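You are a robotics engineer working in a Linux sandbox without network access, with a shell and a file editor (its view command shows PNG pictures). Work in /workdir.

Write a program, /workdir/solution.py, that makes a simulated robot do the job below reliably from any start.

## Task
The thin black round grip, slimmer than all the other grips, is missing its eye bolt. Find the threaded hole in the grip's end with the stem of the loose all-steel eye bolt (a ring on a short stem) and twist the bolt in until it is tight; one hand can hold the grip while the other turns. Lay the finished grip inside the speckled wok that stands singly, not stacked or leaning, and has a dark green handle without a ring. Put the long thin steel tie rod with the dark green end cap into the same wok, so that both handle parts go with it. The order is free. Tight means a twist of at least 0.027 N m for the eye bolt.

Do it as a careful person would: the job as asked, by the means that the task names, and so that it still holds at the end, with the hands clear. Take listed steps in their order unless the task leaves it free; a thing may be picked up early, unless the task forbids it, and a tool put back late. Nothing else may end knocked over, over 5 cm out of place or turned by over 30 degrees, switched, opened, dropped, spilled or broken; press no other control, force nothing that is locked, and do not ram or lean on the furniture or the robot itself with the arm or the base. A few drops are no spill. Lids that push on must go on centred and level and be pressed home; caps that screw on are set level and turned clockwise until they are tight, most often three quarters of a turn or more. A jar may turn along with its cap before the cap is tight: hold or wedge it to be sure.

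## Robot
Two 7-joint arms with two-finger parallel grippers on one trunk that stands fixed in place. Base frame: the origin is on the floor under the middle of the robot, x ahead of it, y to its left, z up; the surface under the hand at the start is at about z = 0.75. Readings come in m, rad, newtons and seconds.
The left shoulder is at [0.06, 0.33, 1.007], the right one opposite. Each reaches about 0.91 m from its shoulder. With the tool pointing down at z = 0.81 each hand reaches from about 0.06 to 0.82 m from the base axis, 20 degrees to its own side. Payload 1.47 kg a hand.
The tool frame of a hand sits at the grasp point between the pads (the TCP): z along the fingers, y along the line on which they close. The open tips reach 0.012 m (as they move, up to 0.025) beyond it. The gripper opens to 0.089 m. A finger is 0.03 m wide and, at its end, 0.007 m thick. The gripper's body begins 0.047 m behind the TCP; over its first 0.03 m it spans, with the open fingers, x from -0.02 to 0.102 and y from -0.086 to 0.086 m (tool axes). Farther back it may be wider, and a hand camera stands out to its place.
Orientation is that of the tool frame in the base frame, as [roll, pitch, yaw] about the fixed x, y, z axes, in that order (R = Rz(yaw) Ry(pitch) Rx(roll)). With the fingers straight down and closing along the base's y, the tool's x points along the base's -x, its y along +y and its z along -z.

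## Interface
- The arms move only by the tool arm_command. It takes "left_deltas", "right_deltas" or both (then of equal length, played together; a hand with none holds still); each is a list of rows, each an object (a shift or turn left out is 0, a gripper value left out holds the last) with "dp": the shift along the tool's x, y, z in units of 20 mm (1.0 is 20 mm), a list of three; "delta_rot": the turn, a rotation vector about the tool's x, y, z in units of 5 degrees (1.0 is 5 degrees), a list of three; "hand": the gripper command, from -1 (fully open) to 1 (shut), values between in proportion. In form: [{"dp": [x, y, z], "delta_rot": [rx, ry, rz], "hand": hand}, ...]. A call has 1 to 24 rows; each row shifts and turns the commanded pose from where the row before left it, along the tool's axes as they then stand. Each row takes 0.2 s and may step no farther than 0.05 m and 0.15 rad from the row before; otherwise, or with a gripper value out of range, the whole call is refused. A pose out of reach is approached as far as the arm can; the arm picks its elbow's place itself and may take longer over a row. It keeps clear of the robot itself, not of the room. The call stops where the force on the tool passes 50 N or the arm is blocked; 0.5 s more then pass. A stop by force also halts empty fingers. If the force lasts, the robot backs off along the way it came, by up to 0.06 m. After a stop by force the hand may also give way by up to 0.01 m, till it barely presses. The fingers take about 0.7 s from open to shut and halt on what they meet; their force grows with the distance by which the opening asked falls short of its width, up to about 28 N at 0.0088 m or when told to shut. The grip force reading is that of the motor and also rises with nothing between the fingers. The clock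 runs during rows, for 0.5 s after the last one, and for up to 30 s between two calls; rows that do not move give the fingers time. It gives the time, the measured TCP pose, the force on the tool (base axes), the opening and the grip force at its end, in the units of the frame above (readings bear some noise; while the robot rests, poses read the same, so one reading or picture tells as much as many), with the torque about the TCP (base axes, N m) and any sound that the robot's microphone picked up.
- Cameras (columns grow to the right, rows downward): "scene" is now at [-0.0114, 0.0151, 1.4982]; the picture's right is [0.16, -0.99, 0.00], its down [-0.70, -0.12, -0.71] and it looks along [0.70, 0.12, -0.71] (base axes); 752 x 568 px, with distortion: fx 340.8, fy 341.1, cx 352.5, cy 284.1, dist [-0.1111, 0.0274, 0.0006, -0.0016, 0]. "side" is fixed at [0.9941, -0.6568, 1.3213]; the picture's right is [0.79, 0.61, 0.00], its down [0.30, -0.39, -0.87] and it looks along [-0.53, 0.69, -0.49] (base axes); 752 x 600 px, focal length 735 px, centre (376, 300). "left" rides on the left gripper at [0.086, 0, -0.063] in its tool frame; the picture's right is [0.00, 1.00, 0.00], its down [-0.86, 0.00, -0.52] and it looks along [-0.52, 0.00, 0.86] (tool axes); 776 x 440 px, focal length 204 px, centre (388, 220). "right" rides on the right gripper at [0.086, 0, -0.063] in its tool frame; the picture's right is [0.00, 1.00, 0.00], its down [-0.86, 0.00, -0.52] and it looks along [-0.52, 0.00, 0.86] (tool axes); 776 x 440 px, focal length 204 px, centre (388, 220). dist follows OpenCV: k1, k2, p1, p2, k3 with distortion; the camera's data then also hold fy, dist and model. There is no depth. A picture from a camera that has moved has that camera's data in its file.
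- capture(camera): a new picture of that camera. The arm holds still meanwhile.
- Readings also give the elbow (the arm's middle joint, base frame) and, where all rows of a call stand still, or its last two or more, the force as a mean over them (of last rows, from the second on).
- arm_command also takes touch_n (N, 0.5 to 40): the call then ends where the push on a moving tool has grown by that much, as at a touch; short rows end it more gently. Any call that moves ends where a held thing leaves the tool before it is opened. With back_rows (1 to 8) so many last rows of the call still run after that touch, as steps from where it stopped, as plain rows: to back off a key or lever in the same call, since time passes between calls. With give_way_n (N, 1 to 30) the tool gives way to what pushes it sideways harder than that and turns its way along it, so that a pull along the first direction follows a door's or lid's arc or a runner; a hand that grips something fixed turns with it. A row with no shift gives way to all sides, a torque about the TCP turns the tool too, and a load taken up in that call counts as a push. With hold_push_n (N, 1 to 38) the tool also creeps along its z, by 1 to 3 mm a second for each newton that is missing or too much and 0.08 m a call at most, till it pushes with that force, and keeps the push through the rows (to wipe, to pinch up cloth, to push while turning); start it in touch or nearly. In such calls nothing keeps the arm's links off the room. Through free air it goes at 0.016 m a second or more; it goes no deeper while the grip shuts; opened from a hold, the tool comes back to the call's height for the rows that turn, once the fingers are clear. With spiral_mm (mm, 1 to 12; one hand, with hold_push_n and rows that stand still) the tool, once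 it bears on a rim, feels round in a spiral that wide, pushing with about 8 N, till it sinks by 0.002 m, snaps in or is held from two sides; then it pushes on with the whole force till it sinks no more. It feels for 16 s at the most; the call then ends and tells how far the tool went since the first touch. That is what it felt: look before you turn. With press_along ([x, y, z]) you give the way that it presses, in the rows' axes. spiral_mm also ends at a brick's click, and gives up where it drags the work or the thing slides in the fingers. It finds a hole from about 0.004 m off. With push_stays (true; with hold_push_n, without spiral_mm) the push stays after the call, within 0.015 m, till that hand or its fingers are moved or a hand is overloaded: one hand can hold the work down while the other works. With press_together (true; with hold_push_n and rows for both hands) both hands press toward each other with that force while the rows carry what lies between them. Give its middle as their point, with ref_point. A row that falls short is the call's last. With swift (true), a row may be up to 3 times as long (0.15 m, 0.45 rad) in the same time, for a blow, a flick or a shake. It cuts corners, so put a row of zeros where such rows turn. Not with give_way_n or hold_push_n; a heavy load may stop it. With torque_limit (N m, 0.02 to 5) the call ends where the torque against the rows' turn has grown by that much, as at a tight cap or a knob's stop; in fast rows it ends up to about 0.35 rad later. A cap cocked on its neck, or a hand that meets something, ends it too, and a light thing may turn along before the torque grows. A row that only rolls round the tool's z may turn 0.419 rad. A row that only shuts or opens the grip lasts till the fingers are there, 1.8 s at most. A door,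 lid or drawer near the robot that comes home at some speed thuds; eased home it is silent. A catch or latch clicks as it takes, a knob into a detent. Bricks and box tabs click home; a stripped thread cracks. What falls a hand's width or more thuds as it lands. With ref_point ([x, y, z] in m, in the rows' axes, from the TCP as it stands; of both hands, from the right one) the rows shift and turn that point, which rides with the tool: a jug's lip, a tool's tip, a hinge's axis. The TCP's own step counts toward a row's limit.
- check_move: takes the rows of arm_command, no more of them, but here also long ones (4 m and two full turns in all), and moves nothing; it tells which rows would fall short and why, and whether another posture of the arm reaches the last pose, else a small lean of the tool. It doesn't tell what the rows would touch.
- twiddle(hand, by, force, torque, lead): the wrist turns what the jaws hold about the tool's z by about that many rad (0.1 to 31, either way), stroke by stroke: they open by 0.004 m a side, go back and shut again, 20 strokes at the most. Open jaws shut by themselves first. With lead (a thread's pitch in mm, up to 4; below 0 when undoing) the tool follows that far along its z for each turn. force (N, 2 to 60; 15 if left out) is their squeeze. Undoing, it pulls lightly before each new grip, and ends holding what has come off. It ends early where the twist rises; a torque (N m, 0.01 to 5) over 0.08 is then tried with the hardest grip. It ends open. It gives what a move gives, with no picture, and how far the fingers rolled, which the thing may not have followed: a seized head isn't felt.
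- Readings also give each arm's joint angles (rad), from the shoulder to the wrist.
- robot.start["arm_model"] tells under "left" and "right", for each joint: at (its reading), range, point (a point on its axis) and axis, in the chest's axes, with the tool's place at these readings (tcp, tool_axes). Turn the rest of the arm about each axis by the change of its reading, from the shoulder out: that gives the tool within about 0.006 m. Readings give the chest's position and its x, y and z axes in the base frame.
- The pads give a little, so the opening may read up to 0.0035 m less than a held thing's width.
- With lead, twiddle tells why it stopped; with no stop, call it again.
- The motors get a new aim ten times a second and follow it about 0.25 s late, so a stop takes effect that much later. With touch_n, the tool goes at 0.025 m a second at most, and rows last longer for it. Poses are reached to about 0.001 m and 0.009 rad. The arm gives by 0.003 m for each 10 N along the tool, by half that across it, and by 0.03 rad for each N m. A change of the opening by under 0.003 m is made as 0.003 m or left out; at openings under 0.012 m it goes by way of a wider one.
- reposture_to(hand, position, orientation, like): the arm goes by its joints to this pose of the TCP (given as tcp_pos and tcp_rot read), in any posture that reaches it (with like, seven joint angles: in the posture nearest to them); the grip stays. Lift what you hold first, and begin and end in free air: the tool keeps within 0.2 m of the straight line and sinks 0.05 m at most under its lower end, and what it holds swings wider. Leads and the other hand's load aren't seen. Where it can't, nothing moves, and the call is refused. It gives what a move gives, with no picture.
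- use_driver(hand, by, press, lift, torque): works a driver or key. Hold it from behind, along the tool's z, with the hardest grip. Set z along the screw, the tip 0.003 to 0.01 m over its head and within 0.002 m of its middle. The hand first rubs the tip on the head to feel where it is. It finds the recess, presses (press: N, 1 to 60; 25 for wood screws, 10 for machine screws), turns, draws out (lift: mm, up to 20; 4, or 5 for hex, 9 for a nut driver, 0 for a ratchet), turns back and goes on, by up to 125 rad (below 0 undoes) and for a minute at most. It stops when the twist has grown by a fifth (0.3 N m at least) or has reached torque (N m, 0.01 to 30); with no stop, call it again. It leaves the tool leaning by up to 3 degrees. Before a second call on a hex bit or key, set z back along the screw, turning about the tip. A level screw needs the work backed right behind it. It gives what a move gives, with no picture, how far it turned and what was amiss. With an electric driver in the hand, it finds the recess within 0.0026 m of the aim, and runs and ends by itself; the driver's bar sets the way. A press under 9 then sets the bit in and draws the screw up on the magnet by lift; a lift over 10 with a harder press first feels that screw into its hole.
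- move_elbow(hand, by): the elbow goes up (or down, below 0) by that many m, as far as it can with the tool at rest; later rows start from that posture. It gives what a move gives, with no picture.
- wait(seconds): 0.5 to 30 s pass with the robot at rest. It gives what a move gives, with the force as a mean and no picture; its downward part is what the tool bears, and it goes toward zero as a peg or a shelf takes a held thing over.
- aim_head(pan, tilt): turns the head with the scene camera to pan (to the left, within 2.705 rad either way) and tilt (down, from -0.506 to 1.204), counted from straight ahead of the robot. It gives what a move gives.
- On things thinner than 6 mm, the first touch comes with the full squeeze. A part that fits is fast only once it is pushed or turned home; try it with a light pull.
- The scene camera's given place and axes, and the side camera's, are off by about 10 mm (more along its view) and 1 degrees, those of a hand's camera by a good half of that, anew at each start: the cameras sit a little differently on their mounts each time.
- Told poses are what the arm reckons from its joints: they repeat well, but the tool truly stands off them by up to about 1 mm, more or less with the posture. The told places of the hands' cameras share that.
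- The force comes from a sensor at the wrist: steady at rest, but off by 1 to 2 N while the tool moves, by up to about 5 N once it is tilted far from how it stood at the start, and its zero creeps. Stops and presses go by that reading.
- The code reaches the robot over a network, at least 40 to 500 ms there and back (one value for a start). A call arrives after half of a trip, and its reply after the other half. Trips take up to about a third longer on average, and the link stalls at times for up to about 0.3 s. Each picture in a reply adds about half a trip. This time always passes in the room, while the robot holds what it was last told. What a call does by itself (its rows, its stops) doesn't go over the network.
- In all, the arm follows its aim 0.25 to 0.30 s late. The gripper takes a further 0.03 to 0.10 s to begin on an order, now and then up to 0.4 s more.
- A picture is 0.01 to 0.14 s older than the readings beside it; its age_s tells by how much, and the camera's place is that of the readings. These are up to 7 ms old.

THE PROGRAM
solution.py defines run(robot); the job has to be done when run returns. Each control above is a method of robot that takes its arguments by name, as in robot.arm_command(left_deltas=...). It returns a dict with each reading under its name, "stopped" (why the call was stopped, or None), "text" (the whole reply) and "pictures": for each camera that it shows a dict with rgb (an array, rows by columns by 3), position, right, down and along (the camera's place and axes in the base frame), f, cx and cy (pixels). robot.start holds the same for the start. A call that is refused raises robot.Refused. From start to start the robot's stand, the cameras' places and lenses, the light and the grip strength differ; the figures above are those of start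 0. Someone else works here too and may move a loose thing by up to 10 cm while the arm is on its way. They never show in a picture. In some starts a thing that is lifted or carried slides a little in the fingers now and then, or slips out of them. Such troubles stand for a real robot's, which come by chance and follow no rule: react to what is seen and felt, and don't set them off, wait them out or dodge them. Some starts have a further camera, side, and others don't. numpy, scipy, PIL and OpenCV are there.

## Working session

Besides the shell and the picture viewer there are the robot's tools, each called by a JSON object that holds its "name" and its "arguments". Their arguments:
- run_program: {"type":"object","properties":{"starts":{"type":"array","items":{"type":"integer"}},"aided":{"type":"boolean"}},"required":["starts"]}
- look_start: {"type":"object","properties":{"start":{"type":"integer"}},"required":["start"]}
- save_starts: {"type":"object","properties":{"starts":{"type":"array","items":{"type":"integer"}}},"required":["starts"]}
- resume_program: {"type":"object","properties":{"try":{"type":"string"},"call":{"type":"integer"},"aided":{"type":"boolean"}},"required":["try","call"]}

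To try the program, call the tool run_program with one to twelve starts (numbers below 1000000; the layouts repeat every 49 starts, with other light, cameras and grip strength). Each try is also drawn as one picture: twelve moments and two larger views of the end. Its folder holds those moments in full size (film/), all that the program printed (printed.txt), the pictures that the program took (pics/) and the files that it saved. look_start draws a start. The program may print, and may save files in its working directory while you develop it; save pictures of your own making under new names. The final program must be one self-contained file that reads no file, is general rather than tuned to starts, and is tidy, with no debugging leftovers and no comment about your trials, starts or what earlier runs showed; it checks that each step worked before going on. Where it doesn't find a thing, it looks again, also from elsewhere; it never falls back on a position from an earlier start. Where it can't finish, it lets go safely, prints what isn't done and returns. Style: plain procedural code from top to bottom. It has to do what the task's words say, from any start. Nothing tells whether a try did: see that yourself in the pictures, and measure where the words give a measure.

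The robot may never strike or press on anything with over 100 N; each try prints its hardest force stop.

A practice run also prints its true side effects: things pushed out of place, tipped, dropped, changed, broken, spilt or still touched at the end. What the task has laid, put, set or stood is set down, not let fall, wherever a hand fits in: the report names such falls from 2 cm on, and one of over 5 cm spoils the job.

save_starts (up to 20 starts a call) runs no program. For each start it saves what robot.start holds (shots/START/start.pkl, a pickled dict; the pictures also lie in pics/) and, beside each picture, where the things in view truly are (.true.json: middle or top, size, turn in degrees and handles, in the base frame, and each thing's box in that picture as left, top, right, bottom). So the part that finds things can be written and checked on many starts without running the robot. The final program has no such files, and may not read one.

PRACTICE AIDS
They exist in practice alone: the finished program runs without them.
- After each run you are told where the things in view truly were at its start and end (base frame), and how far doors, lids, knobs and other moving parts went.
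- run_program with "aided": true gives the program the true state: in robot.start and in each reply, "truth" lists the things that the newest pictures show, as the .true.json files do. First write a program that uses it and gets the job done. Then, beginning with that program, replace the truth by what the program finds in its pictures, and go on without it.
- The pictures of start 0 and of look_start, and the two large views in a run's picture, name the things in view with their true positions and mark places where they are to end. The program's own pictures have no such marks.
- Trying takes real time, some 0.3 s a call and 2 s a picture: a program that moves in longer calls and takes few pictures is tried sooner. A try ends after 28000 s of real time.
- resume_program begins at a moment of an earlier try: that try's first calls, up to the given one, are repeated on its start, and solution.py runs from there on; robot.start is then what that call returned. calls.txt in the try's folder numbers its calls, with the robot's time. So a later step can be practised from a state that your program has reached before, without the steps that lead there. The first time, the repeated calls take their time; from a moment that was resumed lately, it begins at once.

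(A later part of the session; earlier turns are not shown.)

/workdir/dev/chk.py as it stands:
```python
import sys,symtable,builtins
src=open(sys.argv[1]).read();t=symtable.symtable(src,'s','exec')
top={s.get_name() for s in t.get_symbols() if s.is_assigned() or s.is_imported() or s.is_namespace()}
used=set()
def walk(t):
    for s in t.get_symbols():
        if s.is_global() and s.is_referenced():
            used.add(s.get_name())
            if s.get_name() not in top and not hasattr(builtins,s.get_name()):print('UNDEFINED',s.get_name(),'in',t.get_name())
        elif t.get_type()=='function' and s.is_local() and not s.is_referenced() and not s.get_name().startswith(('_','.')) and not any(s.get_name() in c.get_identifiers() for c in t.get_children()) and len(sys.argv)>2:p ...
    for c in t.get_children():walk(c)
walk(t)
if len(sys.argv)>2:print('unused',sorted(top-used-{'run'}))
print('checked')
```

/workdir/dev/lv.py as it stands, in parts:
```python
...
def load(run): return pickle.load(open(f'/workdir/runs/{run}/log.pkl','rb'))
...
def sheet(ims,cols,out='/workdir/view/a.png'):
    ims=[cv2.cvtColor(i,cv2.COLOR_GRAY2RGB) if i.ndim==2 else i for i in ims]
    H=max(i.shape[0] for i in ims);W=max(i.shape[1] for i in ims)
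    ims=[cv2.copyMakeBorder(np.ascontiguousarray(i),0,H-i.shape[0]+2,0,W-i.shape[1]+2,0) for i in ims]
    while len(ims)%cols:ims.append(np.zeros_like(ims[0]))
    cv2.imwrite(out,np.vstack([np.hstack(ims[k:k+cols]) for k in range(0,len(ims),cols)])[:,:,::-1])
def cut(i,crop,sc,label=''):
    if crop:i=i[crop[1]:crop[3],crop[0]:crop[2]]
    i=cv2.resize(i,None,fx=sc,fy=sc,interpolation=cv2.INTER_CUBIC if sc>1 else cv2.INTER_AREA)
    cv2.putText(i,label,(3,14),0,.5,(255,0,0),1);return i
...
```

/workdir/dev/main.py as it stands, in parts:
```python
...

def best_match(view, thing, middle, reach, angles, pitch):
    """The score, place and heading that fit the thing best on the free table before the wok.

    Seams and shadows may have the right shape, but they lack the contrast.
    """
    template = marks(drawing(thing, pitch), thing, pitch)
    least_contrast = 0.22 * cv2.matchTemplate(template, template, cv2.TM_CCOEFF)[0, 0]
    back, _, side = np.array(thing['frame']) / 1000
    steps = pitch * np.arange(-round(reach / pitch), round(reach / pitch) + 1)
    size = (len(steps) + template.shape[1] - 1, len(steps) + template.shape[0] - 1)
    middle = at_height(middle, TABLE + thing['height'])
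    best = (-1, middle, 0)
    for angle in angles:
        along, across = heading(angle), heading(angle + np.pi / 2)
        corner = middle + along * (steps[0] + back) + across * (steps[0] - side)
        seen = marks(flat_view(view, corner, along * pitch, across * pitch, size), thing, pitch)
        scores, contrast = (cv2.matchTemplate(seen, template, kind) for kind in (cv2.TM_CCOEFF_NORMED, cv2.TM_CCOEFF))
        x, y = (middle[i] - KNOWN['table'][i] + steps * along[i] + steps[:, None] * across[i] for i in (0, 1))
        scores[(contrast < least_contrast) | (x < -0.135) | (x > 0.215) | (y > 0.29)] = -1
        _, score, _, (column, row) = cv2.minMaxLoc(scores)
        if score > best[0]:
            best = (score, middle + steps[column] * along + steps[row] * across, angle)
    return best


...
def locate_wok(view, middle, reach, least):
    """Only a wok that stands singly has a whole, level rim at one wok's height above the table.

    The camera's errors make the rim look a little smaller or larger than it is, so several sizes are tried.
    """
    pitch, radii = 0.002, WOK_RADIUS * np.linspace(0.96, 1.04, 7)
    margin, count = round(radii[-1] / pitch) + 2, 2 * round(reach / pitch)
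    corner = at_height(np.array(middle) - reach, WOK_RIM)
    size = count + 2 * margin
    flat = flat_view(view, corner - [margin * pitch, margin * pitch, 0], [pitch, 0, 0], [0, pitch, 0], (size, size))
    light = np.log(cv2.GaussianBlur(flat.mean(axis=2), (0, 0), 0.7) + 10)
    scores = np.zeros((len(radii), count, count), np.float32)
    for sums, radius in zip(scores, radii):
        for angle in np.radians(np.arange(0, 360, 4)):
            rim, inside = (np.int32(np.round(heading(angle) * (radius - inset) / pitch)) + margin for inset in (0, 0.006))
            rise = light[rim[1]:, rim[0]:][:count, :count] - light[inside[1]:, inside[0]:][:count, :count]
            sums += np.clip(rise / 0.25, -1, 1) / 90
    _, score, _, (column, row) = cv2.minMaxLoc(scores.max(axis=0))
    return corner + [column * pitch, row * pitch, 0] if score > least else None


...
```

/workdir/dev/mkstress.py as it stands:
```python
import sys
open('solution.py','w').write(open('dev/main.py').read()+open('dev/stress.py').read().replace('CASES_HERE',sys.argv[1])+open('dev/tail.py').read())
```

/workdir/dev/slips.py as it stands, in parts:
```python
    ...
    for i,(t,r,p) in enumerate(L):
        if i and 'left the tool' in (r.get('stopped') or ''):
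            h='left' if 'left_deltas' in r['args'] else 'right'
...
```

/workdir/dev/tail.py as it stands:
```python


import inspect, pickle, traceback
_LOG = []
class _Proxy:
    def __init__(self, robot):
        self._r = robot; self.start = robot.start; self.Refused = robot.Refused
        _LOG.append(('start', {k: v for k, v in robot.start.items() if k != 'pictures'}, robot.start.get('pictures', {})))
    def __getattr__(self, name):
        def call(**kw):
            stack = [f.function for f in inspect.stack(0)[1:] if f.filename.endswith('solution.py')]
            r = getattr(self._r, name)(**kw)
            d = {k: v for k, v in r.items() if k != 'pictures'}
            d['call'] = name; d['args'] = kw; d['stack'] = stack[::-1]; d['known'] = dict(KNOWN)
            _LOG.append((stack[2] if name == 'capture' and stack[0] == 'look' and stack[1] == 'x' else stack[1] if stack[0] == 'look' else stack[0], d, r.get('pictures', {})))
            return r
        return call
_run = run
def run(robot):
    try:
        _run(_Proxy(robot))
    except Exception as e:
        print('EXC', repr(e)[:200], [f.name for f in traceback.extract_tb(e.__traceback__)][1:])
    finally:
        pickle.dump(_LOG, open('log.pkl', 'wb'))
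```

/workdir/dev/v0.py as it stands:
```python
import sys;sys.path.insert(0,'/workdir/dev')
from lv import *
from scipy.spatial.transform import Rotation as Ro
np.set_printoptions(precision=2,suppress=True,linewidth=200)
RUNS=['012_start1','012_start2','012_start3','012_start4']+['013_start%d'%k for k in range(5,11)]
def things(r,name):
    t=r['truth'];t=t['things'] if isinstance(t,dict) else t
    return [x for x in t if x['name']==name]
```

```bash
cat /tmp/bash_jobs.1000/331e553f159d/stdout; cat /workdir/dev/amp.log
```

```text
unused local sums in locate_wok
unused []
checked
022_start34 140 grip search 0.60/0.06 -> 0.54/0.46 [ 222. -256.] [550. -14.]
022_start34 144 grip search 0.39/0.07 -> 0.56/0.45 [473. 146.] [552. -18.]
022_start34 202 grip search 0.67/0.06 -> 0.54/0.45 [ 265. -278.] [549. -11.]
022_start34 278 grip search 0.68/0.15 -> 0.54/0.47 [ 267. -254.] [549. -29.]
022_start34 414 grip search 0.65/0.05 -> 0.51/0.45 [ 269. -277.] [550. -30.]
022_start34 472 grip search 0.53/0.05 -> 0.52/0.45 [476.  76.] [549. -29.]
022_start34 564 grip search 0.53/0.09 -> 0.54/0.46 [ 548. -223.] [549. -26.]
022_start34 568 grip search 0.62/0.04 -> 0.58/0.46 [225. 388.] [551. -27.]
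023_start34 61 tie rod approach 0.53/0.08 -> 0.50/0.35 [ 465. -196.] [ 563. -164.]
023_start34 89 tie rod approach 0.56/0.12 -> -1.00/-0.01 [521. 299.] [571. 302.]
026_start74 87 grip search 0.63/0.14 -> 0.35/0.23 [ 552. -291.] [ 569. -168.]
026_start74 91 grip search 0.62/0.06 -> -1.00/0.07 [479.  81.] [ 394. -581.]
026_start74 94 grip search 0.57/0.05 -> 0.59/0.28 [480.  78.] [ 569. -351.]
026_start74 148 grip search 0.60/0.05 -> -1.00/0.20 [479.  79.] [ 558. -128.]
026_start74 151 grip search 0.57/0.15 -> 0.57/0.27 [569.  44.] [ 569. -352.]
026_start74 153 grip search 0.36/0.03 -> 0.52/0.35 [ 237. -269.] [534.  63.]
026_start74 155 grip search 0.58/0.12 -> -1.00/-0.16 [ 552. -285.] [ 567. -154.]
026_start74 159 grip search 0.55/0.12 -> -1.00/0.16 [565.  40.] [ 569. -125.]
026_start74 161 grip search 0.57/0.05 -> 0.55/0.27 [480.  23.] [ 569. -350.]
026_start74 165 grip search 0.53/0.11 -> -1.00/-0.14 [ 553. -289.] [ 567. -154.]
026_start74 169 grip search 0.58/0.11 -> -1.00/0.06 [ 550. -290.] [ 568. -399.]
026_start74 171 grip search 0.60/0.04 -> 0.60/0.28 [ 481. -254.] [ 569. -349.]
026_start74 173 grip search 0.17/0.03 -> 0.55/0.35 [ 219. -245.] [534.  64.]
026_start74 175 grip search 0.55/0.12 -> -1.00/-0.15 [ 552. -290.] [ 569. -153.]
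026_start74 179 grip search 0.57/0.14 -> 0.32/0.25 [561.  42.] [ 569. -121.]
026_start74 181 grip search 0.61/0.06 -> 0.60/0.27 [479.  86.] [ 569. -353.]
026_start74 183 grip search 0.53/0.10 -> 0.54/0.36 [ 548. -262.] [543.  62.]
026_start74 185 grip search 0.63/0.13 -> -1.00/0.03 [ 551. -288.] [ 568. -168.]
026_start74 187 grip search 0.36/0.07 -> 0.59/0.35 [ 477. -307.] [ 478. -200.]
026_start74 290 grip search 0.63/0.06 -> -1.00/0.03 [479.  72.] [ 568. -282.]
026_start74 293 grip search 0.63/0.06 -> 0.63/0.30 [479.  40.] [ 569. -350.]
026_start74 297 grip search 0.62/0.06 -> -1.00/-0.15 [ 322. -528.] [ 568. -154.]
026_start74 299 grip search 0.58/0.06 -> 0.57/0.38 [ 479. -327.] [ 486. -202.]
026_start74 302 grip approach 0.62/0.06 -> 0.56/0.35 [486.  56.] [388. 169.]
026_start74 313 grip search 0.62/0.06 -> 0.41/0.26 [479.  58.] [569. -75.]
026_start74 315 grip search 0.56/0.05 -> 0.53/0.28 [480.  16.] [ 490. -589.]
026_start74 317 grip search 0.49/0.05 -> 0.51/0.38 [475.  24.] [538. 108.]
026_start74 323 grip search 0.63/0.06 -> 0.44/0.27 [480.  77.] [569. -75.]
026_start74 325 grip search 0.54/0.04 -> 0.54/0.27 [ 481. -264.] [ 501. -601.]
026_start74 327 grip search 0.60/0.06 -> 0.53/0.36 [476.  24.] [541.  97.]
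026_start74 329 grip search 0.71/0.04 -> 0.42/0.36 [ 313. -531.] [ 569. -139.]
026_start74 331 grip search 0.54/0.06 -> 0.53/0.39 [ 480. -382.] [484.   3.]
026_start74 380 grip search 0.54/0.11 -> -1.00/0.19 [ 549. -288.] [ 567. -128.]
026_start74 383 grip search 0.53/0.04 -> 0.57/0.28 [ 480. -258.] [ 569. -351.]
026_start74 387 grip search 0.68/0.14 -> -1.00/-0.16 [ 552. -294.] [ 567. -151.]
026_start74 437 grip search 0.56/0.06 -> -1.00/0.20 [479.  78.] [ 566. -128.]
026_start74 440 grip search 0.53/0.15 -> 0.62/0.30 [568.  45.] [ 569. -348.]
026_start74 442 grip search 0.37/0.05 -> 0.55/0.36 [ 233. -269.] [535.  64.]
026_start74 444 grip search 0.55/0.11 -> -1.00/0.05 [ 552. -281.] [ 569. -167.]
026_start74 455 grip approach 0.62/0.10 -> -1.00/-0.05 [ 495. -448.] [ 569. -240.]
637 same of 690

real	12m28.093s
user	22m11.889s
sys	0m5.406s
```

```bash
cd /workdir && python3 - <<'E'
s=open('dev/main.py').read()
def rep(a,b):
    global s
    assert s.count(a)==1,a
    s=s.replace(a,b)
rep("        scores[(contrast < least_contrast) | (x < -0.135) | (x > 0.215) | (y > 0.29)] = -1\n",
"        scores[(contrast < least_contrast) | ~on_free_table(x, y)] = -1\n")
rep('''def best_match(''','''def on_free_table(x, y):
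    """Whether places, counted from the table's middle, lie clear of its edges and of what stands along its back."""
    return (x > -0.135) & (x < np.where(y > -0.33, 0.215, 0.12)) & (y < 0.29)


def best_match(''')
rep('''    for sums, radius in zip(scores, radii):
''','''    for index, radius in enumerate(radii):
''')
rep("            sums += np.clip","            scores[index] += np.clip")
open('dev/main.py','w').write(s)
E
python3 dev/chk.py dev/main.py u; awk 'length>122' dev/main.py; cp dev/main.py dev/main_v27.py; cat dev/main.py dev/tail.py > solution.py
```

```text
unused []
checked
```

{"name": "run_program", "arguments": {"starts": [74,77,78,79,80,81,82,83,84,85,86,87]}}

```text
start 74: the program ran to its end; ended at 358 s after 175 calls; force stops 0; side effects: none; picture: runs/027_start74/film.png
truly, at the start (base frame, m): thin round grip middle [0.306, -0.155, 0.761], turned -90.0 degrees; wok top [0.687, 0.048, 0.753], turned -75.0 degrees; handle tie rod middle [0.392, 0.063, 0.764], turned -90.0 degrees; speckled wok middle [0.687, 0.048, 0.794], turned -75.0 degrees; eye bolt middle [0.588, -0.288, 0.796], turned -90.0 degrees; eye bolt middle [0.369, -0.06, 0.752], turned -90.0 degrees; eye bolt middle [0.601, -0.239, 0.77], turned -90.0 degrees; tie rod end cap middle [0.365, 0.063, 0.764], slid to 0.0002 (shut 0.0, open 0.08); eye bolt middle [0.607, -0.305, 0.77], turned -90.0 degrees; eye bolt middle [0.589, -0.338, 0.77], turned -90.0 degrees; thick round grip middle [0.673, -0.288, 0.796], turned -90.0 degrees; wok handle middle [0.697, -0.23, 0.793], turned -175.0 degrees; patterned rag middle [0.631, -0.122, 0.752], its own corners [[0.563, -0.136, 0.755], [0.57, -0.1, 0.753], [0.694, -0.109, 0.753], [0.688, -0.145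, 0.755]], 41% lying open; eyeless round grip middle [0.67, -0.272, 0.77], turned -90.0 degrees; thick round grip middle [0.687, -0.239, 0.77], turned -90.0 degrees; wok handle middle [0.684, -0.342, 0.798], turned 3.0 degrees
truly, at the end (base frame, m): thin round grip middle [0.644, 0.059, 0.769], turned 8.0 degrees; wok top [0.687, 0.048, 0.753], turned -75.0 degrees; handle tie rod middle [0.674, 0.043, 0.767], turned 2.0 degrees; speckled wok middle [0.687, 0.048, 0.794], turned -75.0 degrees; wok handle middle [0.623, 0.28, 0.811], turned -74.0 degrees; nut middle [0.661, 0.205, 0.815], turned 16.0 degrees; eye bolt middle [0.589, -0.338, 0.77], turned -90.0 degrees; bare wok middle [0.67, -0.524, 0.849], turned 108.0 degrees; eye bolt middle [0.588, -0.288, 0.796], turned -90.0 degrees; bare wok middle [0.67, -0.524, 0.842], turned 90.0 degrees; bare wok middle [0.67, -0.524, 0.834], turned 126.0 degrees; bare wok middle [0.67, -0.524, 0.827], turned 108.0 degrees; bare wok middle [0.67, -0.524, 0.82], turned 90.0 degrees; bare wok middle [0.67, -0.524, 0.813], turned 126.0 degrees; bare wok middle [0.67, -0.524, 0.806], turned 108.0 degrees; eye bolt middle [0.607, -0.305, 0.77], turned -90.0 degrees
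truly, parts that move: tie rod end cap slides from 0 (shut) to 80 (open) mm: 0.2 at the start, 0.2 to 0.3 on the way, 0.2 at the end
All done.

start 77: the program ran to its end; ended at 365 s after 172 calls; force stops 0; side effects: none; picture: runs/027_start77/film.png
truly, at the start (base frame, m): thin round grip middle [0.306, -0.105, 0.761], turned -90.0 degrees; wok top [0.687, 0.098, 0.753], turned -74.0 degrees; handle tie rod middle [0.392, 0.113, 0.764], turned -90.0 degrees; speckled wok middle [0.687, 0.098, 0.794], turned -74.0 degrees; tie rod end cap middle [0.365, 0.113, 0.764], slid to 0.0002 (shut 0.0, open 0.08); wok handle middle [0.622, 0.33, 0.811], turned -74.0 degrees; eye bolt middle [0.369, -0.01, 0.752], turned -90.0 degrees; eye bolt middle [0.588, -0.238, 0.796], turned -90.0 degrees; eye bolt middle [0.601, -0.189, 0.77], turned -90.0 degrees; eye bolt middle [0.589, -0.288, 0.77], turned -90.0 degrees; eye bolt middle [0.607, -0.255, 0.77], turned -90.0 degrees
truly, at the end (base frame, m): thin round grip middle [0.649, 0.113, 0.768], turned 4.0 degrees; wok top [0.687, 0.098, 0.753], turned -74.0 degrees; handle tie rod middle [0.674, 0.099, 0.767], turned -9.0 degrees; speckled wok middle [0.687, 0.098, 0.794], turned -74.0 degrees; wok handle middle [0.623, 0.33, 0.811], turned -74.0 degrees; bare wok middle [0.67, -0.474, 0.849], turned 108.0 degrees; bare wok middle [0.67, -0.474, 0.842], turned 90.0 degrees; bare wok middle [0.67, -0.474, 0.834], turned 126.0 degrees; bare wok middle [0.67, -0.474, 0.827], turned 108.0 degrees; bare wok middle [0.67, -0.474, 0.82], turned 90.0 degrees; bare wok middle [0.67, -0.474, 0.813], turned 126.0 degrees; eye bolt middle [0.589, -0.288, 0.77], turned -90.0 degrees; bare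 wok middle [0.67, -0.474, 0.806], turned 108.0 degrees; bare wok middle [0.67, -0.474, 0.798], turned 90.0 degrees; bare wok middle [0.67, -0.474, 0.791], turned 126.0 degrees; eye bolt middle [0.588, -0.238, 0.796], turned -90.0 degrees
truly, parts that move: tie rod end cap slides from 0 (shut) to 80 (open) mm: 0.2 at the start, 0.1 to 0.2 on the way, 0.1 at the end
All done.

start 78: the program ran to its end; ended at 1769 s after 588 calls; force stops 0; side effects: none; picture: runs/027_start78/film.png
truly, at the start (base frame, m): thin round grip middle [0.356, -0.105, 0.761], turned -90.0 degrees; wok top [0.737, 0.098, 0.753], turned -74.0 degrees; handle tie rod middle [0.442, 0.113, 0.764], turned -90.0 degrees; speckled wok middle [0.737, 0.098, 0.794], turned -74.0 degrees; tie rod end cap middle [0.415, 0.113, 0.764], slid to 0.0002 (shut 0.0, open 0.08); eye bolt middle [0.638, -0.238, 0.796], turned -90.0 degrees; eye bolt middle [0.419, -0.01, 0.752], turned -90.0 degrees; eye bolt middle [0.651, -0.189, 0.77], turned -90.0 degrees; eye bolt middle [0.639, -0.288, 0.77], turned -90.0 degrees; eye bolt middle [0.657, -0.255, 0.77], turned -90.0 degrees; thick round grip middle [0.723, -0.238, 0.796], turned -90.0 degrees; patterned rag middle [0.681, -0.072, 0.752], its own corners [[0.613, -0.086, 0.755], [0.62, -0.05, 0.753], [0.744, -0.059, 0.753], [0.738, -0.095, 0.755]], 41% lying open; wok handle middle [0.747, -0.18, 0.793], turned -175.0 degrees; eyeless round grip middle [0.72, -0.222, 0.77], turned -90.0 degrees; thick round grip middle [0.737, -0.189, 0.77], turned -90.0 degrees; wok handle middle [0.734, -0.292, 0.798], turned 3.0 degrees
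truly, at the end (base frame, m): thin round grip middle [0.422, 0.162, 0.761], turned 90.0 degrees; wok top [0.737, 0.098, 0.753], turned -74.0 degrees; handle tie rod middle [0.705, 0.086, 0.767], turned 1.0 degrees; speckled wok middle [0.737, 0.098, 0.794], turned -74.0 degrees; wok handle middle [0.672, 0.33, 0.811], turned -74.0 degrees; nut middle [0.711, 0.255, 0.815], turned 16.0 degrees; bare wok middle [0.72, -0.474, 0.849], turned 108.0 degrees; bare wok middle [0.72, -0.474, 0.842], turned 90.0 degrees; bare wok middle [0.72, -0.474, 0.834], turned 126.0 degrees; eye bolt middle [0.639, -0.288, 0.77], turned -90.0 degrees; bare wok middle [0.72, -0.474, 0.827], turned 108.0 degrees
truly, parts that move: tie rod end cap slides from 0 (shut) to 80 (open) mm: 0.2 at the start, 0.2 to 5.7 on the way, 5.7 at the end
Setback: the right hand was stopped on its way
Setback: the eye bolt is not to be seen on the table
Setback: the eye bolt is not to be seen on the table
Setback: the eye bolt is not to be seen on the table
Setback: the eye bolt is not to be seen on the table
Setback: the eye bolt is not to be seen on the table
Setback: the eye bolt is not to be seen on the table
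Setback: the eye bolt is not to be seen on the table
Setback: the left hand was stopped on its way
Setback: the eye bolt is not to be seen on the table
Setback: the eye bolt is not to be seen on the table
Setback: the eye bolt is not to be seen on the table
Setback: the eye bolt is not to be seen on the table
Setback: the eye bolt is not to be seen on the table
Not done: screwing the eye bolt tight, laying the grip into the wok

start 79: the program ran to its end; ended at 367 s after 169 calls; force stops 0; side effects: none; picture: runs/027_start79/film.png
truly, at the start (base frame, m): thin round grip middle [0.356, -0.155, 0.761], turned -90.0 degrees; wok top [0.737, 0.048, 0.753], turned -75.0 degrees; handle tie rod middle [0.442, 0.063, 0.764], turned -90.0 degrees; speckled wok middle [0.737, 0.048, 0.794], turned -75.0 degrees; eye bolt middle [0.419, -0.06, 0.752], turned -90.0 degrees; eye bolt middle [0.638, -0.288, 0.796], turned -90.0 degrees; eye bolt middle [0.651, -0.239, 0.77], turned -90.0 degrees; tie rod end cap middle [0.415, 0.063, 0.764], slid to 0.0002 (shut 0.0, open 0.08); eye bolt middle [0.657, -0.305, 0.77], turned -90.0 degrees; eye bolt middle [0.639, -0.338, 0.77], turned -90.0 degrees; patterned rag middle [0.681, -0.122, 0.752], its own corners [[0.613, -0.136, 0.755], [0.62, -0.1, 0.753], [0.744, -0.109, 0.753], [0.738, -0.145, 0.755]], 41% lying open; thick round grip middle [0.723, -0.288, 0.796], turned -90.0 degrees; wok handle middle [0.747, -0.23, 0.793], turned -175.0 degrees; eyeless round grip middle [0.72, -0.272, 0.77], turned -90.0 degrees; thick round grip middle [0.737, -0.239, 0.77], turned -90.0 degrees; steel tray middle [0.725, -0.288, 0.772], turned -90.0 degrees
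truly, at the end (base frame, m): thin round grip middle [0.699, 0.066, 0.768], turned -2.0 degrees; wok top [0.737, 0.048, 0.753], turned -75.0 degrees; handle tie rod middle [0.72, 0.047, 0.767], turned 2.0 degrees; speckled wok middle [0.737, 0.048, 0.794], turned -75.0 degrees; wok handle middle [0.673, 0.28, 0.811], turned -74.0 degrees; nut middle [0.711, 0.205, 0.815], turned 16.0 degrees; eye bolt middle [0.639, -0.338, 0.77], turned -90.0 degrees; eye bolt middle [0.638, -0.288, 0.796], turned -90.0 degrees; bare wok middle [0.72, -0.524, 0.849], turned 108.0 degrees; bare wok middle [0.72, -0.524, 0.842], turned 90.0 degrees; bare wok middle [0.72, -0.524, 0.834], turned 126.0 degrees; bare wok middle [0.72, -0.524, 0.827], turned 108.0 degrees
truly, parts that move: tie rod end cap slides from 0 (shut) to 80 (open) mm: 0.2 at the start, -0 to 0.2 on the way, -0 at the end
All done.

start 80: the program ran to its end; ended at 389 s after 178 calls; force stops 0; side effects: none; picture: runs/027_start80/film.png
truly, at the start (base frame, m): thin round grip middle [0.306, -0.155, 0.761], turned -90.0 degrees; wok top [0.687, 0.048, 0.753], turned -75.0 degrees; handle tie rod middle [0.392, 0.063, 0.764], turned -90.0 degrees; speckled wok middle [0.687, 0.048, 0.794], turned -75.0 degrees; tie rod end cap middle [0.365, 0.063, 0.764], slid to 0.0002 (shut 0.0, open 0.08); eye bolt middle [0.369, -0.06, 0.752], turned -90.0 degrees; wok handle middle [0.623, 0.28, 0.811], turned -74.0 degrees; screw middle [0.648, 0.188, 0.807], turned 15.0 degrees; screw middle [0.663, 0.198, 0.818], turned 15.0 degrees; eye bolt middle [0.588, -0.288, 0.796], turned -90.0 degrees; eye bolt middle [0.601, -0.239, 0.77], turned -90.0 degrees
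truly, at the end (base frame, m): thin round grip middle [0.654, 0.062, 0.767], turned -5.0 degrees; wok top [0.687, 0.048, 0.753], turned -75.0 degrees; handle tie rod middle [0.675, 0.036, 0.767], turned -5.0 degrees; speckled wok middle [0.687, 0.048, 0.794], turned -75.0 degrees; wok handle middle [0.623, 0.28, 0.811], turned -74.0 degrees; screw middle [0.648, 0.188, 0.807], turned 15.0 degrees; screw middle [0.663, 0.198, 0.818], turned 15.0 degrees; eye bolt middle [0.589, -0.338, 0.77], turned -90.0 degrees; bare wok middle [0.67, -0.524, 0.849], turned 108.0 degrees; eye bolt middle [0.588, -0.288, 0.796], turned -90.0 degrees; bare wok middle [0.67, -0.524, 0.842], turned 90.0 degrees; bare wok middle [0.67, -0.524, 0.834], turned 126.0 degrees; bare wok middle [0.67, -0.524, 0.827], turned 108.0 degrees; bare wok middle [0.67, -0.524, 0.82], turned 90.0 degrees; bare wok middle [0.67, -0.524, 0.813], turned 126.0 degrees; bare wok middle [0.67, -0.524, 0.806], turned 108.0 degrees
truly, parts that move: tie rod end cap slides from 0 (shut) to 80 (open) mm: 0.2 at the start, 0.2 to 2.4 on the way, 2.3 at the end
All done.

start 81: the program ran to its end; ended at 390 s after 183 calls; force stops 0; side effects: none; picture: runs/027_start81/film.png
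truly, at the start (base frame, m): thin round grip middle [0.356, -0.055, 0.761], turned -90.0 degrees; wok top [0.737, 0.148, 0.753], turned -75.0 degrees; handle tie rod middle [0.442, 0.163, 0.764], turned -90.0 degrees; speckled wok middle [0.737, 0.148, 0.794], turned -75.0 degrees; tie rod end cap middle [0.415, 0.163, 0.764], slid to 0.0002 (shut 0.0, open 0.08); eye bolt middle [0.419, 0.04, 0.752], turned -90.0 degrees; eye bolt middle [0.638, -0.188, 0.796], turned -90.0 degrees
truly, at the end (base frame, m): thin round grip middle [0.693, 0.158, 0.769], turned -1.0 degrees; wok top [0.737, 0.148, 0.753], turned -75.0 degrees; handle tie rod middle [0.723, 0.14, 0.767], turned -1.0 degrees; speckled wok middle [0.737, 0.148, 0.794], turned -75.0 degrees; wok handle middle [0.673, 0.38, 0.811], turned -74.0 degrees; bare wok middle [0.72, -0.424, 0.849], turned 108.0 degrees; bare wok middle [0.72, -0.424, 0.842], turned 90.0 degrees; bare wok middle [0.72, -0.424, 0.834], turned 126.0 degrees
truly, parts that move: tie rod end cap slides from 0 (shut) to 80 (open) mm: 0.2 at the start, 0.1 to 0.2 on the way, 0.2 at the end
All done.

start 82: the program ran to its end; ended at 929 s after 414 calls; force stops 0; side effects: none; picture: runs/027_start82/film.png
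truly, at the start (base frame, m): thin round grip middle [0.406, -0.105, 0.761], turned -90.0 degrees; wok top [0.787, 0.098, 0.753], turned -74.0 degrees; handle tie rod middle [0.492, 0.113, 0.764], turned -90.0 degrees; speckled wok middle [0.787, 0.098, 0.794], turned -74.0 degrees; eye bolt middle [0.469, -0.01, 0.752], turned -90.0 degrees; tie rod end cap middle [0.465, 0.113, 0.764], slid to 0.0002 (shut 0.0, open 0.08)
truly, at the end (base frame, m): thin round grip middle [0.747, 0.109, 0.768], turned -3.0 degrees; wok top [0.787, 0.098, 0.753], turned -74.0 degrees; handle tie rod middle [0.769, 0.069, 0.767], turned 0.0 degrees; speckled wok middle [0.787, 0.098, 0.794], turned -74.0 degrees; wok handle middle [0.723, 0.33, 0.811], turned -74.0 degrees
truly, parts that move: tie rod end cap slides from 0 (shut) to 80 (open) mm: 0.2 at the start, 0.2 to 6.8 on the way, 3.5 at the end
Setback: the right hand was stopped on its way
Setback: the left hand was stopped on its way
Setback: the left hand was stopped on its way
Setback: the left hand was stopped on its way
Setback: the right hand was stopped on its way
Setback: the left hand was stopped on its way
Setback: the left hand was stopped on its way
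All done.

start 83: the program ran to its end; ended at 1031 s after 517 calls; force stops 0; side effects: none; picture: runs/027_start83/film.png
truly, at the start (base frame, m): thin round grip middle [0.306, -0.105, 0.761], turned -90.0 degrees; wok top [0.687, 0.098, 0.753], turned -75.0 degrees; handle tie rod middle [0.392, 0.113, 0.764], turned -90.0 degrees; speckled wok middle [0.687, 0.098, 0.794], turned -75.0 degrees; tie rod end cap middle [0.365, 0.113, 0.764], slid to 0.0002 (shut 0.0, open 0.08); wok handle middle [0.623, 0.33, 0.811], turned -74.0 degrees; eye bolt middle [0.369, -0.01, 0.752], turned -90.0 degrees; eye bolt middle [0.588, -0.238, 0.796], turned -90.0 degrees; eye bolt middle [0.601, -0.189, 0.77], turned -90.0 degrees; eye bolt middle [0.589, -0.288, 0.77], turned -90.0 degrees; eye bolt middle [0.607, -0.255, 0.77], turned -90.0 degrees; screwdriver middle [0.692, 0.127, 0.773], turned 6.0 degrees; thick round grip middle [0.673, -0.238, 0.796], turned -90.0 degrees; patterned rag middle [0.631, -0.072, 0.752], its own corners [[0.563, -0.086, 0.755], [0.57, -0.05, 0.753], [0.694, -0.059, 0.753], [0.688, -0.095, 0.755]], 41% lying open
truly, at the end (base frame, m): thin round grip middle [0.651, 0.112, 0.767], turned -178.0 degrees; wok top [0.687, 0.098, 0.753], turned -75.0 degrees; handle tie rod middle [0.675, 0.089, 0.767], turned -5.0 degrees; speckled wok middle [0.687, 0.098, 0.794], turned -75.0 degrees; wok handle middle [0.623, 0.33, 0.811], turned -74.0 degrees; bare wok middle [0.67, -0.474, 0.849], turned 108.0 degrees; bare wok middle [0.67, -0.474, 0.842], turned 90.0 degrees; bare wok middle [0.67, -0.474, 0.834], turned 126.0 degrees; bare wok middle [0.67, -0.474, 0.827], turned 108.0 degrees; bare wok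 middle [0.67, -0.474, 0.82], turned 90.0 degrees; bare wok middle [0.67, -0.474, 0.813], turned 126.0 degrees; eye bolt middle [0.589, -0.288, 0.77], turned -90.0 degrees; bare wok middle [0.67, -0.474, 0.806], turned 108.0 degrees; bare wok middle [0.67, -0.474, 0.798], turned 90.0 degrees; bare wok middle [0.67, -0.474, 0.791], turned 126.0 degrees; eye bolt middle [0.588, -0.238, 0.796], turned -90.0 degrees
truly, parts that move: tie rod end cap slides from 0 (shut) to 80 (open) mm: 0.2 at the start, 0.2 to 4.1 on the way, 2.9 at the end
Setback: the right hand was stopped on its way
Setback: the left hand was stopped on its way
Setback: the left hand was stopped on its way
Setback: the left hand was stopped on its way
Setback: the right hand was stopped on its way
Setback: the right hand was stopped on its way
Setback: the left hand was stopped on its way
Setback: the right hand was stopped on its way
Setback: the left hand was stopped on its way
Setback: the left hand was stopped on its way
Setback: the left hand was stopped on its way
All done.

start 84: the program ran to its end; ended at 528 s after 248 calls; force stops 0; side effects: none; picture: runs/027_start84/film.png
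truly, at the start (base frame, m): thin round grip middle [0.356, -0.105, 0.761], turned -90.0 degrees; wok top [0.737, 0.098, 0.753], turned -75.0 degrees; handle tie rod middle [0.442, 0.113, 0.764], turned -90.0 degrees; speckled wok middle [0.737, 0.098, 0.794], turned -75.0 degrees; eye bolt middle [0.419, -0.01, 0.752], turned -90.0 degrees; tie rod end cap middle [0.415, 0.113, 0.764], slid to 0.0002 (shut 0.0, open 0.08); eye bolt middle [0.638, -0.238, 0.796], turned -90.0 degrees; eye bolt middle [0.651, -0.189, 0.77], turned -90.0 degrees; eye bolt middle [0.657, -0.255, 0.77], turned -90.0 degrees; eye bolt middle [0.639, -0.288, 0.77], turned -90.0 degrees; patterned rag middle [0.681, -0.072, 0.752], its own corners [[0.613, -0.086, 0.755], [0.62, -0.05, 0.753], [0.744, -0.059, 0.753], [0.738, -0.095, 0.755]], 41% lying open
truly, at the end (base frame, m): thin round grip middle [0.7, 0.116, 0.768], turned -3.0 degrees; wok top [0.737, 0.098, 0.753], turned -75.0 degrees; handle tie rod middle [0.722, 0.099, 0.767], turned -4.0 degrees; speckled wok middle [0.737, 0.098, 0.794], turned -75.0 degrees; nut middle [0.679, 0.245, 0.815], turned 16.0 degrees; wok handle middle [0.673, 0.33, 0.811], turned -74.0 degrees; nut middle [0.696, 0.245, 0.803], turned 15.0 degrees; bare wok middle [0.72, -0.474, 0.849], turned 108.0 degrees; bare wok middle [0.72, -0.474, 0.842], turned 90.0 degrees; bare wok middle [0.72, -0.474, 0.834], turned 126.0 degrees; eye bolt middle [0.639, -0.288, 0.77], turned -90.0 degrees; bare wok middle [0.72, -0.474, 0.827], turned 108.0 degrees
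truly, parts that move: tie rod end cap slides from 0 (shut) to 80 (open) mm: 0.2 at the start, 0.2 to 1.9 on the way, 1.9 at the end
Setback: the left hand was stopped on its way
Setback: the left hand was stopped on its way
Setback: the left hand was stopped on its way
All done.

start 85: the program ran to its end; ended at 385 s after 174 calls; force stops 0; side effects: none; picture: runs/027_start85/film.png
truly, at the start (base frame, m): thin round grip middle [0.356, -0.055, 0.761], turned -90.0 degrees; wok top [0.737, 0.148, 0.753], turned -75.0 degrees; handle tie rod middle [0.442, 0.163, 0.764], turned -90.0 degrees; speckled wok middle [0.737, 0.148, 0.794], turned -75.0 degrees; tie rod end cap middle [0.415, 0.163, 0.764], slid to 0.0002 (shut 0.0, open 0.08); eye bolt middle [0.419, 0.04, 0.752], turned -90.0 degrees; eye bolt middle [0.638, -0.188, 0.796], turned -90.0 degrees; wok handle middle [0.673, 0.379, 0.811], turned -74.0 degrees
truly, at the end (base frame, m): thin round grip middle [0.698, 0.16, 0.768], turned 4.0 degrees; wok top [0.737, 0.148, 0.753], turned -75.0 degrees; handle tie rod middle [0.723, 0.146, 0.767], turned -24.0 degrees; speckled wok middle [0.737, 0.148, 0.794], turned -75.0 degrees; wok handle middle [0.673, 0.38, 0.811], turned -74.0 degrees; nut middle [0.711, 0.305, 0.815], turned 16.0 degrees; bare wok middle [0.72, -0.424, 0.849], turned 108.0 degrees; bare wok middle [0.72, -0.424, 0.842], turned 90.0 degrees; bare wok middle [0.72, -0.424, 0.834], turned 126.0 degrees
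truly, parts that move: tie rod end cap slides from 0 (shut) to 80 (open) mm: 0.2 at the start, 0.1 to 2 on the way, 1.9 at the end
All done.

start 86: the program ran to its end; ended at 1313 s after 579 calls; force stops 0; side effects: none; picture: runs/027_start86/film.png
truly, at the start (base frame, m): thin round grip middle [0.406, -0.105, 0.761], turned -90.0 degrees; wok top [0.787, 0.098, 0.753], turned -75.0 degrees; handle tie rod middle [0.492, 0.113, 0.764], turned -90.0 degrees; speckled wok middle [0.787, 0.098, 0.794], turned -75.0 degrees; eye bolt middle [0.469, -0.01, 0.752], turned -90.0 degrees; eye bolt middle [0.688, -0.238, 0.796], turned -90.0 degrees; tie rod end cap middle [0.465, 0.113, 0.764], slid to 0.0002 (shut 0.0, open 0.08); eye bolt middle [0.701, -0.189, 0.77], turned -90.0 degrees; eye bolt middle [0.707, -0.255, 0.77], turned -90.0 degrees; eye bolt middle [0.689, -0.288, 0.77], turned -90.0 degrees; patterned rag middle [0.731, -0.072, 0.752], its own corners [[0.663, -0.086, 0.755], [0.67, -0.05, 0.753], [0.794, -0.059, 0.753], [0.788, -0.095, 0.755]], 41% lying open; thick round grip middle [0.773, -0.238, 0.796], turned -90.0 degrees; wok handle middle [0.797, -0.18, 0.793], turned -175.0 degrees; eyeless round grip middle [0.77, -0.222, 0.77], turned -90.0 degrees; thick round grip middle [0.787, -0.189, 0.77], turned -90.0 degrees
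truly, at the end (base frame, m): thin round grip middle [0.476, -0.064, 0.761], turned -90.0 degrees; wok top [0.787, 0.098, 0.753], turned -75.0 degrees; handle tie rod middle [0.752, 0.094, 0.767], turned 1.0 degrees; speckled wok middle [0.787, 0.098, 0.794], turned -75.0 degrees; wok handle middle [0.723, 0.33, 0.811], turned -74.0 degrees
truly, parts that move: tie rod end cap slides from 0 (shut) to 80 (open) mm: 0.2 at the start, 0.2 to 1.7 on the way, 1.6 at the end
Setback: the left hand was stopped on its way
Setback: the right hand has no good hold
Setback: the right hand was stopped on its way
Setback: the left hand was stopped on its way
Setback: the right hand was stopped on its way
Setback: the left hand was stopped on its way
Setback: the left hand was stopped on its way
Setback: the right hand was stopped on its way
Setback: the fingers did not get down beside the eye bolt
Setback: the fingers did not get down beside the eye bolt
Setback: the fingers did not get down beside the eye bolt
Setback: the fingers did not get down beside the eye bolt
Setback: the fingers did not get down beside the eye bolt
Setback: the fingers did not get down beside the eye bolt
Not done: screwing the eye bolt tight, laying the grip into the wok

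start 87: the program ran to its end; ended at 428 s after 173 calls; force stops 0; side effects: none; picture: runs/027_start87/film.png
truly, at the start (base frame, m): thin round grip middle [0.306, -0.105, 0.761], turned -90.0 degrees; wok top [0.687, 0.098, 0.753], turned -74.0 degrees; handle tie rod middle [0.392, 0.113, 0.764], turned -90.0 degrees; speckled wok middle [0.687, 0.098, 0.794], turned -74.0 degrees; eye bolt middle [0.369, -0.01, 0.752], turned -90.0 degrees; tie rod end cap middle [0.365, 0.113, 0.764], slid to 0.0002 (shut 0.0, open 0.08); eye bolt middle [0.588, -0.238, 0.796], turned -90.0 degrees; eye bolt middle [0.601, -0.189, 0.77], turned -90.0 degrees; nut middle [0.628, 0.245, 0.815], turned 16.0 degrees
truly, at the end (base frame, m): thin round grip middle [0.65, 0.112, 0.767], turned 3.0 degrees; wok top [0.687, 0.098, 0.753], turned -74.0 degrees; handle tie rod middle [0.675, 0.098, 0.767], turned -4.0 degrees; speckled wok middle [0.687, 0.098, 0.794], turned -74.0 degrees; nut middle [0.628, 0.245, 0.815], turned 16.0 degrees; wok handle middle [0.623, 0.33, 0.811], turned -74.0 degrees; bare wok middle [0.67, -0.474, 0.849], turned 108.0 degrees; bare wok middle [0.67, -0.474, 0.842], turned 90.0 degrees; bare wok middle [0.67, -0.474, 0.834], turned 126.0 degrees; bare wok middle [0.67, -0.474, 0.827], turned 108.0 degrees; bare wok middle [0.67, -0.474, 0.82], turned 90.0 degrees; bare wok middle [0.67, -0.474, 0.813], turned 126.0 degrees; eye bolt middle [0.589, -0.288, 0.77], turned -90.0 degrees; bare wok middle [0.67, -0.474, 0.806], turned 108.0 degrees; bare wok middle [0.67, -0.474, 0.798], turned 90.0 degrees; bare wok middle [0.67, -0.474, 0.791], turned 126.0 degrees
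truly, parts that move: tie rod end cap slides from 0 (shut) to 80 (open) mm: 0.2 at the start, 0.1 to 0.2 on the way, 0.1 at the end
All done.
```

```bash
cd /workdir && python3 dev/slips.py '027_*' | cut -c1-150; python3 - <<'E'
import sys;sys.path.insert(0,'dev')
from lv import *
L=load('027_start78')
k=[i for i,(t,r,p) in enumerate(L) if i and 'left the tool' in (r.get('stopped') or '')][0]
ims=[cut(p['left']['rgb'],None,0.9,str(i)) for i,(t,r,p) in enumerate(L) if i>k and 'left' in p][:6]
sheet(ims,2)
print(k)
E
python3 dev/tr.py 027_start78 56 70 | cut -c1-220
```

```text
027_start78 80 fit_bol>bring_r>travel r w4 wok 734 96 from 396 -324 861 at 413 -94 1010 stoppe /7 -> 
027_start78 386 fit_bol>pick_bo>set_dow>travel l w22 wok 734 96 from 393 60 817 at 393 -0 838 stoppe /13 -> 
027_start82 61 fit_bol>pick>search>make_ro>travel r w4 wok 786 90 from 458 -34 951 at 440 -219 860 stoppe /6 -> 
027_start82 107 fit_bol>hand_ov>hold_le>travel l w29 wok 786 90 from 452 62 814 at 455 37 833 stoppe /12 -> 
027_start82 127 fit_bol>hand_ov>hold_le>travel l w29 wok 786 90 from 453 11 845 at 460 -17 871 stoppe /14 -> 
027_start82 167 fit_bol>pick>grasp>approac>travel l w60 wok 786 90 from 390 -0 1030 at 394 -11 1014 stoppe /5 -> 
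027_start82 186 fit_bol>pick_bo>pick>set_dow>travel r w29 wok 786 90 from 435 -214 828 at 444 -73 844 stoppe /14 -> 
027_start82 242 fit_bol>hand_ov>hold_le>travel l w29 wok 786 90 from 435 -81 814 at 438 -73 822 stoppe /12 -> 
027_start82 261 fit_bol>hand_ov>hold_le l w29 wok 786 90 from 459 -21 875 at 461 -20 875 stoppe /15 -> 
027_start83 63 fit_bol>pick>search>make_ro>travel r w4 wok 684 96 from 361 -34 952 at 346 -190 874 stoppe /6 -> 
027_start83 119 fit_bol>hand_ov>hold_le l w29 wok 684 96 from 363 -19 874 at 365 -20 876 stoppe /15 -> 
027_start83 135 fit_bol>hand_ov>hold_le l w29 wok 684 96 from 364 -20 875 at 364 -20 875 stoppe /15 -> 
027_start83 185 fit_bol>hold_le l w22 wok 684 96 from 363 -20 874 at 365 -20 875 stoppe /15 -> 
027_start83 205 fit_bol>bring_r>travel r w4 wok 684 96 from 344 -332 860 at 364 -95 1010 stoppe /8 -> 
027_start83 265 fit_bol>pick>search>make_ro>travel r w4 wok 684 96 from 361 -33 952 at 344 -220 860 stoppe /6 -> 
027_start83 280 fit_bol>hand_ov>hold_le>travel l w29 wok 684 96 from 348 -244 814 at 355 -139 842 stoppe /16 -> 
027_start83 301 fit_bol>hand_ov>shift r w25 wok 684 96 from 361 -42 914 at 361 -42 914 stoppe /1 -> 
027_start83 337 fit_bol>hand_ov>hold_le>travel l w29 wok 684 96 from 360 66 814 at 364 -20 875 stoppe /3 -> 
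027_start83 352 fit_bol>hand_ov>hold_le l w29 wok 684 96 from 363 -20 874 at 365 -20 876 stoppe /15 -> 
027_start83 403 fit_bol>hold_le>travel l w22 wok 684 96 from 340 189 817 at 349 110 839 stoppe /22 -> 
027_start84 41 fit_bol>pick_bo>pick>grasp>shift l w29 wok 736 102 from 426 -11 775 at 425 -10 800 stoppe /5 -> 
027_start84 185 put_gri>lay_in_>travel l w22 wok 736 102 from 423 -19 875 at 446 50 884 stoppe /10 -> 
027_start84 221 put_gri>lay_in_>travel l w22 wok 736 102 from 468 177 818 at 463 139 842 stoppe /13 -> 
027_start86 42 fit_bol>hand_ov>hold_le>travel l w29 wok 780 98 from 475 -10 814 at 472 -20 875 stoppe /2 -> 
027_start86 65 fit_bol>hand_ov>clasp>jaws r w25 wok 780 98 from 467 -42 916 at 467 -42 916 stoppe /1 -> 
027_start86 107 fit_bol>pick>grasp>approac>make_ro>travel r w4 wok 780 98 from 452 -220 860 at 452 -322 860 stoppe /3 -> 
027_start86 150 fit_bol>hand_ov>hold_le>travel l w29 wok 780 98 from 467 76 814 at 471 5 859 stoppe /3 -> 
027_start86 206 fit_bol>bring_r>travel r w4 wok 780 98 from 452 -321 859 at 468 -96 1010 stoppe /7 -> 
027_start86 230 fit_bol>hand_ov>hold_le>travel l w29 wok 780 98 from 407 -45 844 at 472 -20 875 stoppe /12 -> 
027_start86 245 fit_bol>hand_ov>hold_le>travel l w29 wok 780 98 from 467 -6 814 at 472 -20 875 stoppe /5 -> 
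027_start86 278 fit_bol>pick>search>make_ro>travel r w4 wok 780 98 from 469 -34 952 at 453 -205 867 stoppe /6 -> 
80
 56 115.9 run>persist>fit_bolt>hand_over>jaws r 414.1 -35.4 940.0 F[-0.1  0.1 -0.3] Tz-0.01 w20.0 q-2.28  
 57 117.1 run>persist>fit_bolt>hand_over>shift>move r 413.9 -34.8 925.9 F[0.2 0.1 0.1] Tz-0.01 w20.0 q-2.29  
 58 118.4 run>persist>fit_bolt>hand_over>clasp>jaws r 413.8 -34.7 925.7 F[0.1 0.1 0.2] Tz-0.01 w8.0 q-2.29  
 59 119.6 run>persist>fit_bolt>hand_over>clasp>jaws r 413.8 -34.7 925.7 F[0.1 0.2 0.1] Tz0.00 w4.4 q-2.29  
 60 121.1 run>persist>fit_bolt>hand_over>jaws l 416.8 -20.0 874.9 F[-0.2  0.5  0. ] Tz0.03 w59.6 q-2.78  
 61 122.4 run>persist>fit_bolt>hand_over>shift>move r 414.4 -35.2 951.7 F[-0.4  0.  -0.2] Tz-0.02 w4.4 q-2.27  
 62 124.4 run>persist>fit_bolt>pick>search>make_room>travel>move r 394.7 -219.0 858.8 F[-0.2  0.4  0.2] Tz-0.01 w4.4 q-2.50  
 63 128.3 run>persist>fit_bolt>pick>search>travel>move l 416.7 -18.8 874.5 F[ 0.   0.2 -0.3] Tz0.00 w59.6 q-2.37  
 64 130.1 run>persist>fit_bolt>pick>search>travel>move l 390.1 -0.3 1030.9 F[-0.2  0.4 -0.1] Tz0.00 w60.0 q-2.36  
 65 run>persist>fit_bolt>pick>search>look capture
 66 134.6 run>persist>fit_bolt>pick>grasp>jaws l 390.3 -0.2 1030.4 F[ 0.   0.3 -0.4] Tz0.00 w59.6 q-2.36  
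 67 136.2 run>persist>fit_bolt>pick>grasp>approach>make_room>travel>move r 395.9 -323.3 860.7 F[ 0.5 -0.1 -0.2] Tz-0.01 w4.4 q-2.42  
 68 138.3 run>persist>fit_bolt>pick>grasp>approach>travel>move l 385.1 -103.5 879.5 F[-0.3  0.1 -0.5] Tz0.01 w59.6 q-2.21  
 69 run>persist>fit_bolt>pick>grasp>approach>look capture
 70 142.5 run>persist>fit_bolt>pick>grasp>approach>travel>move l 325.9 -104.1 810.0 F[ 0.   0.5 -0.2] Tz0.01 w60.0 q-2.09  
```

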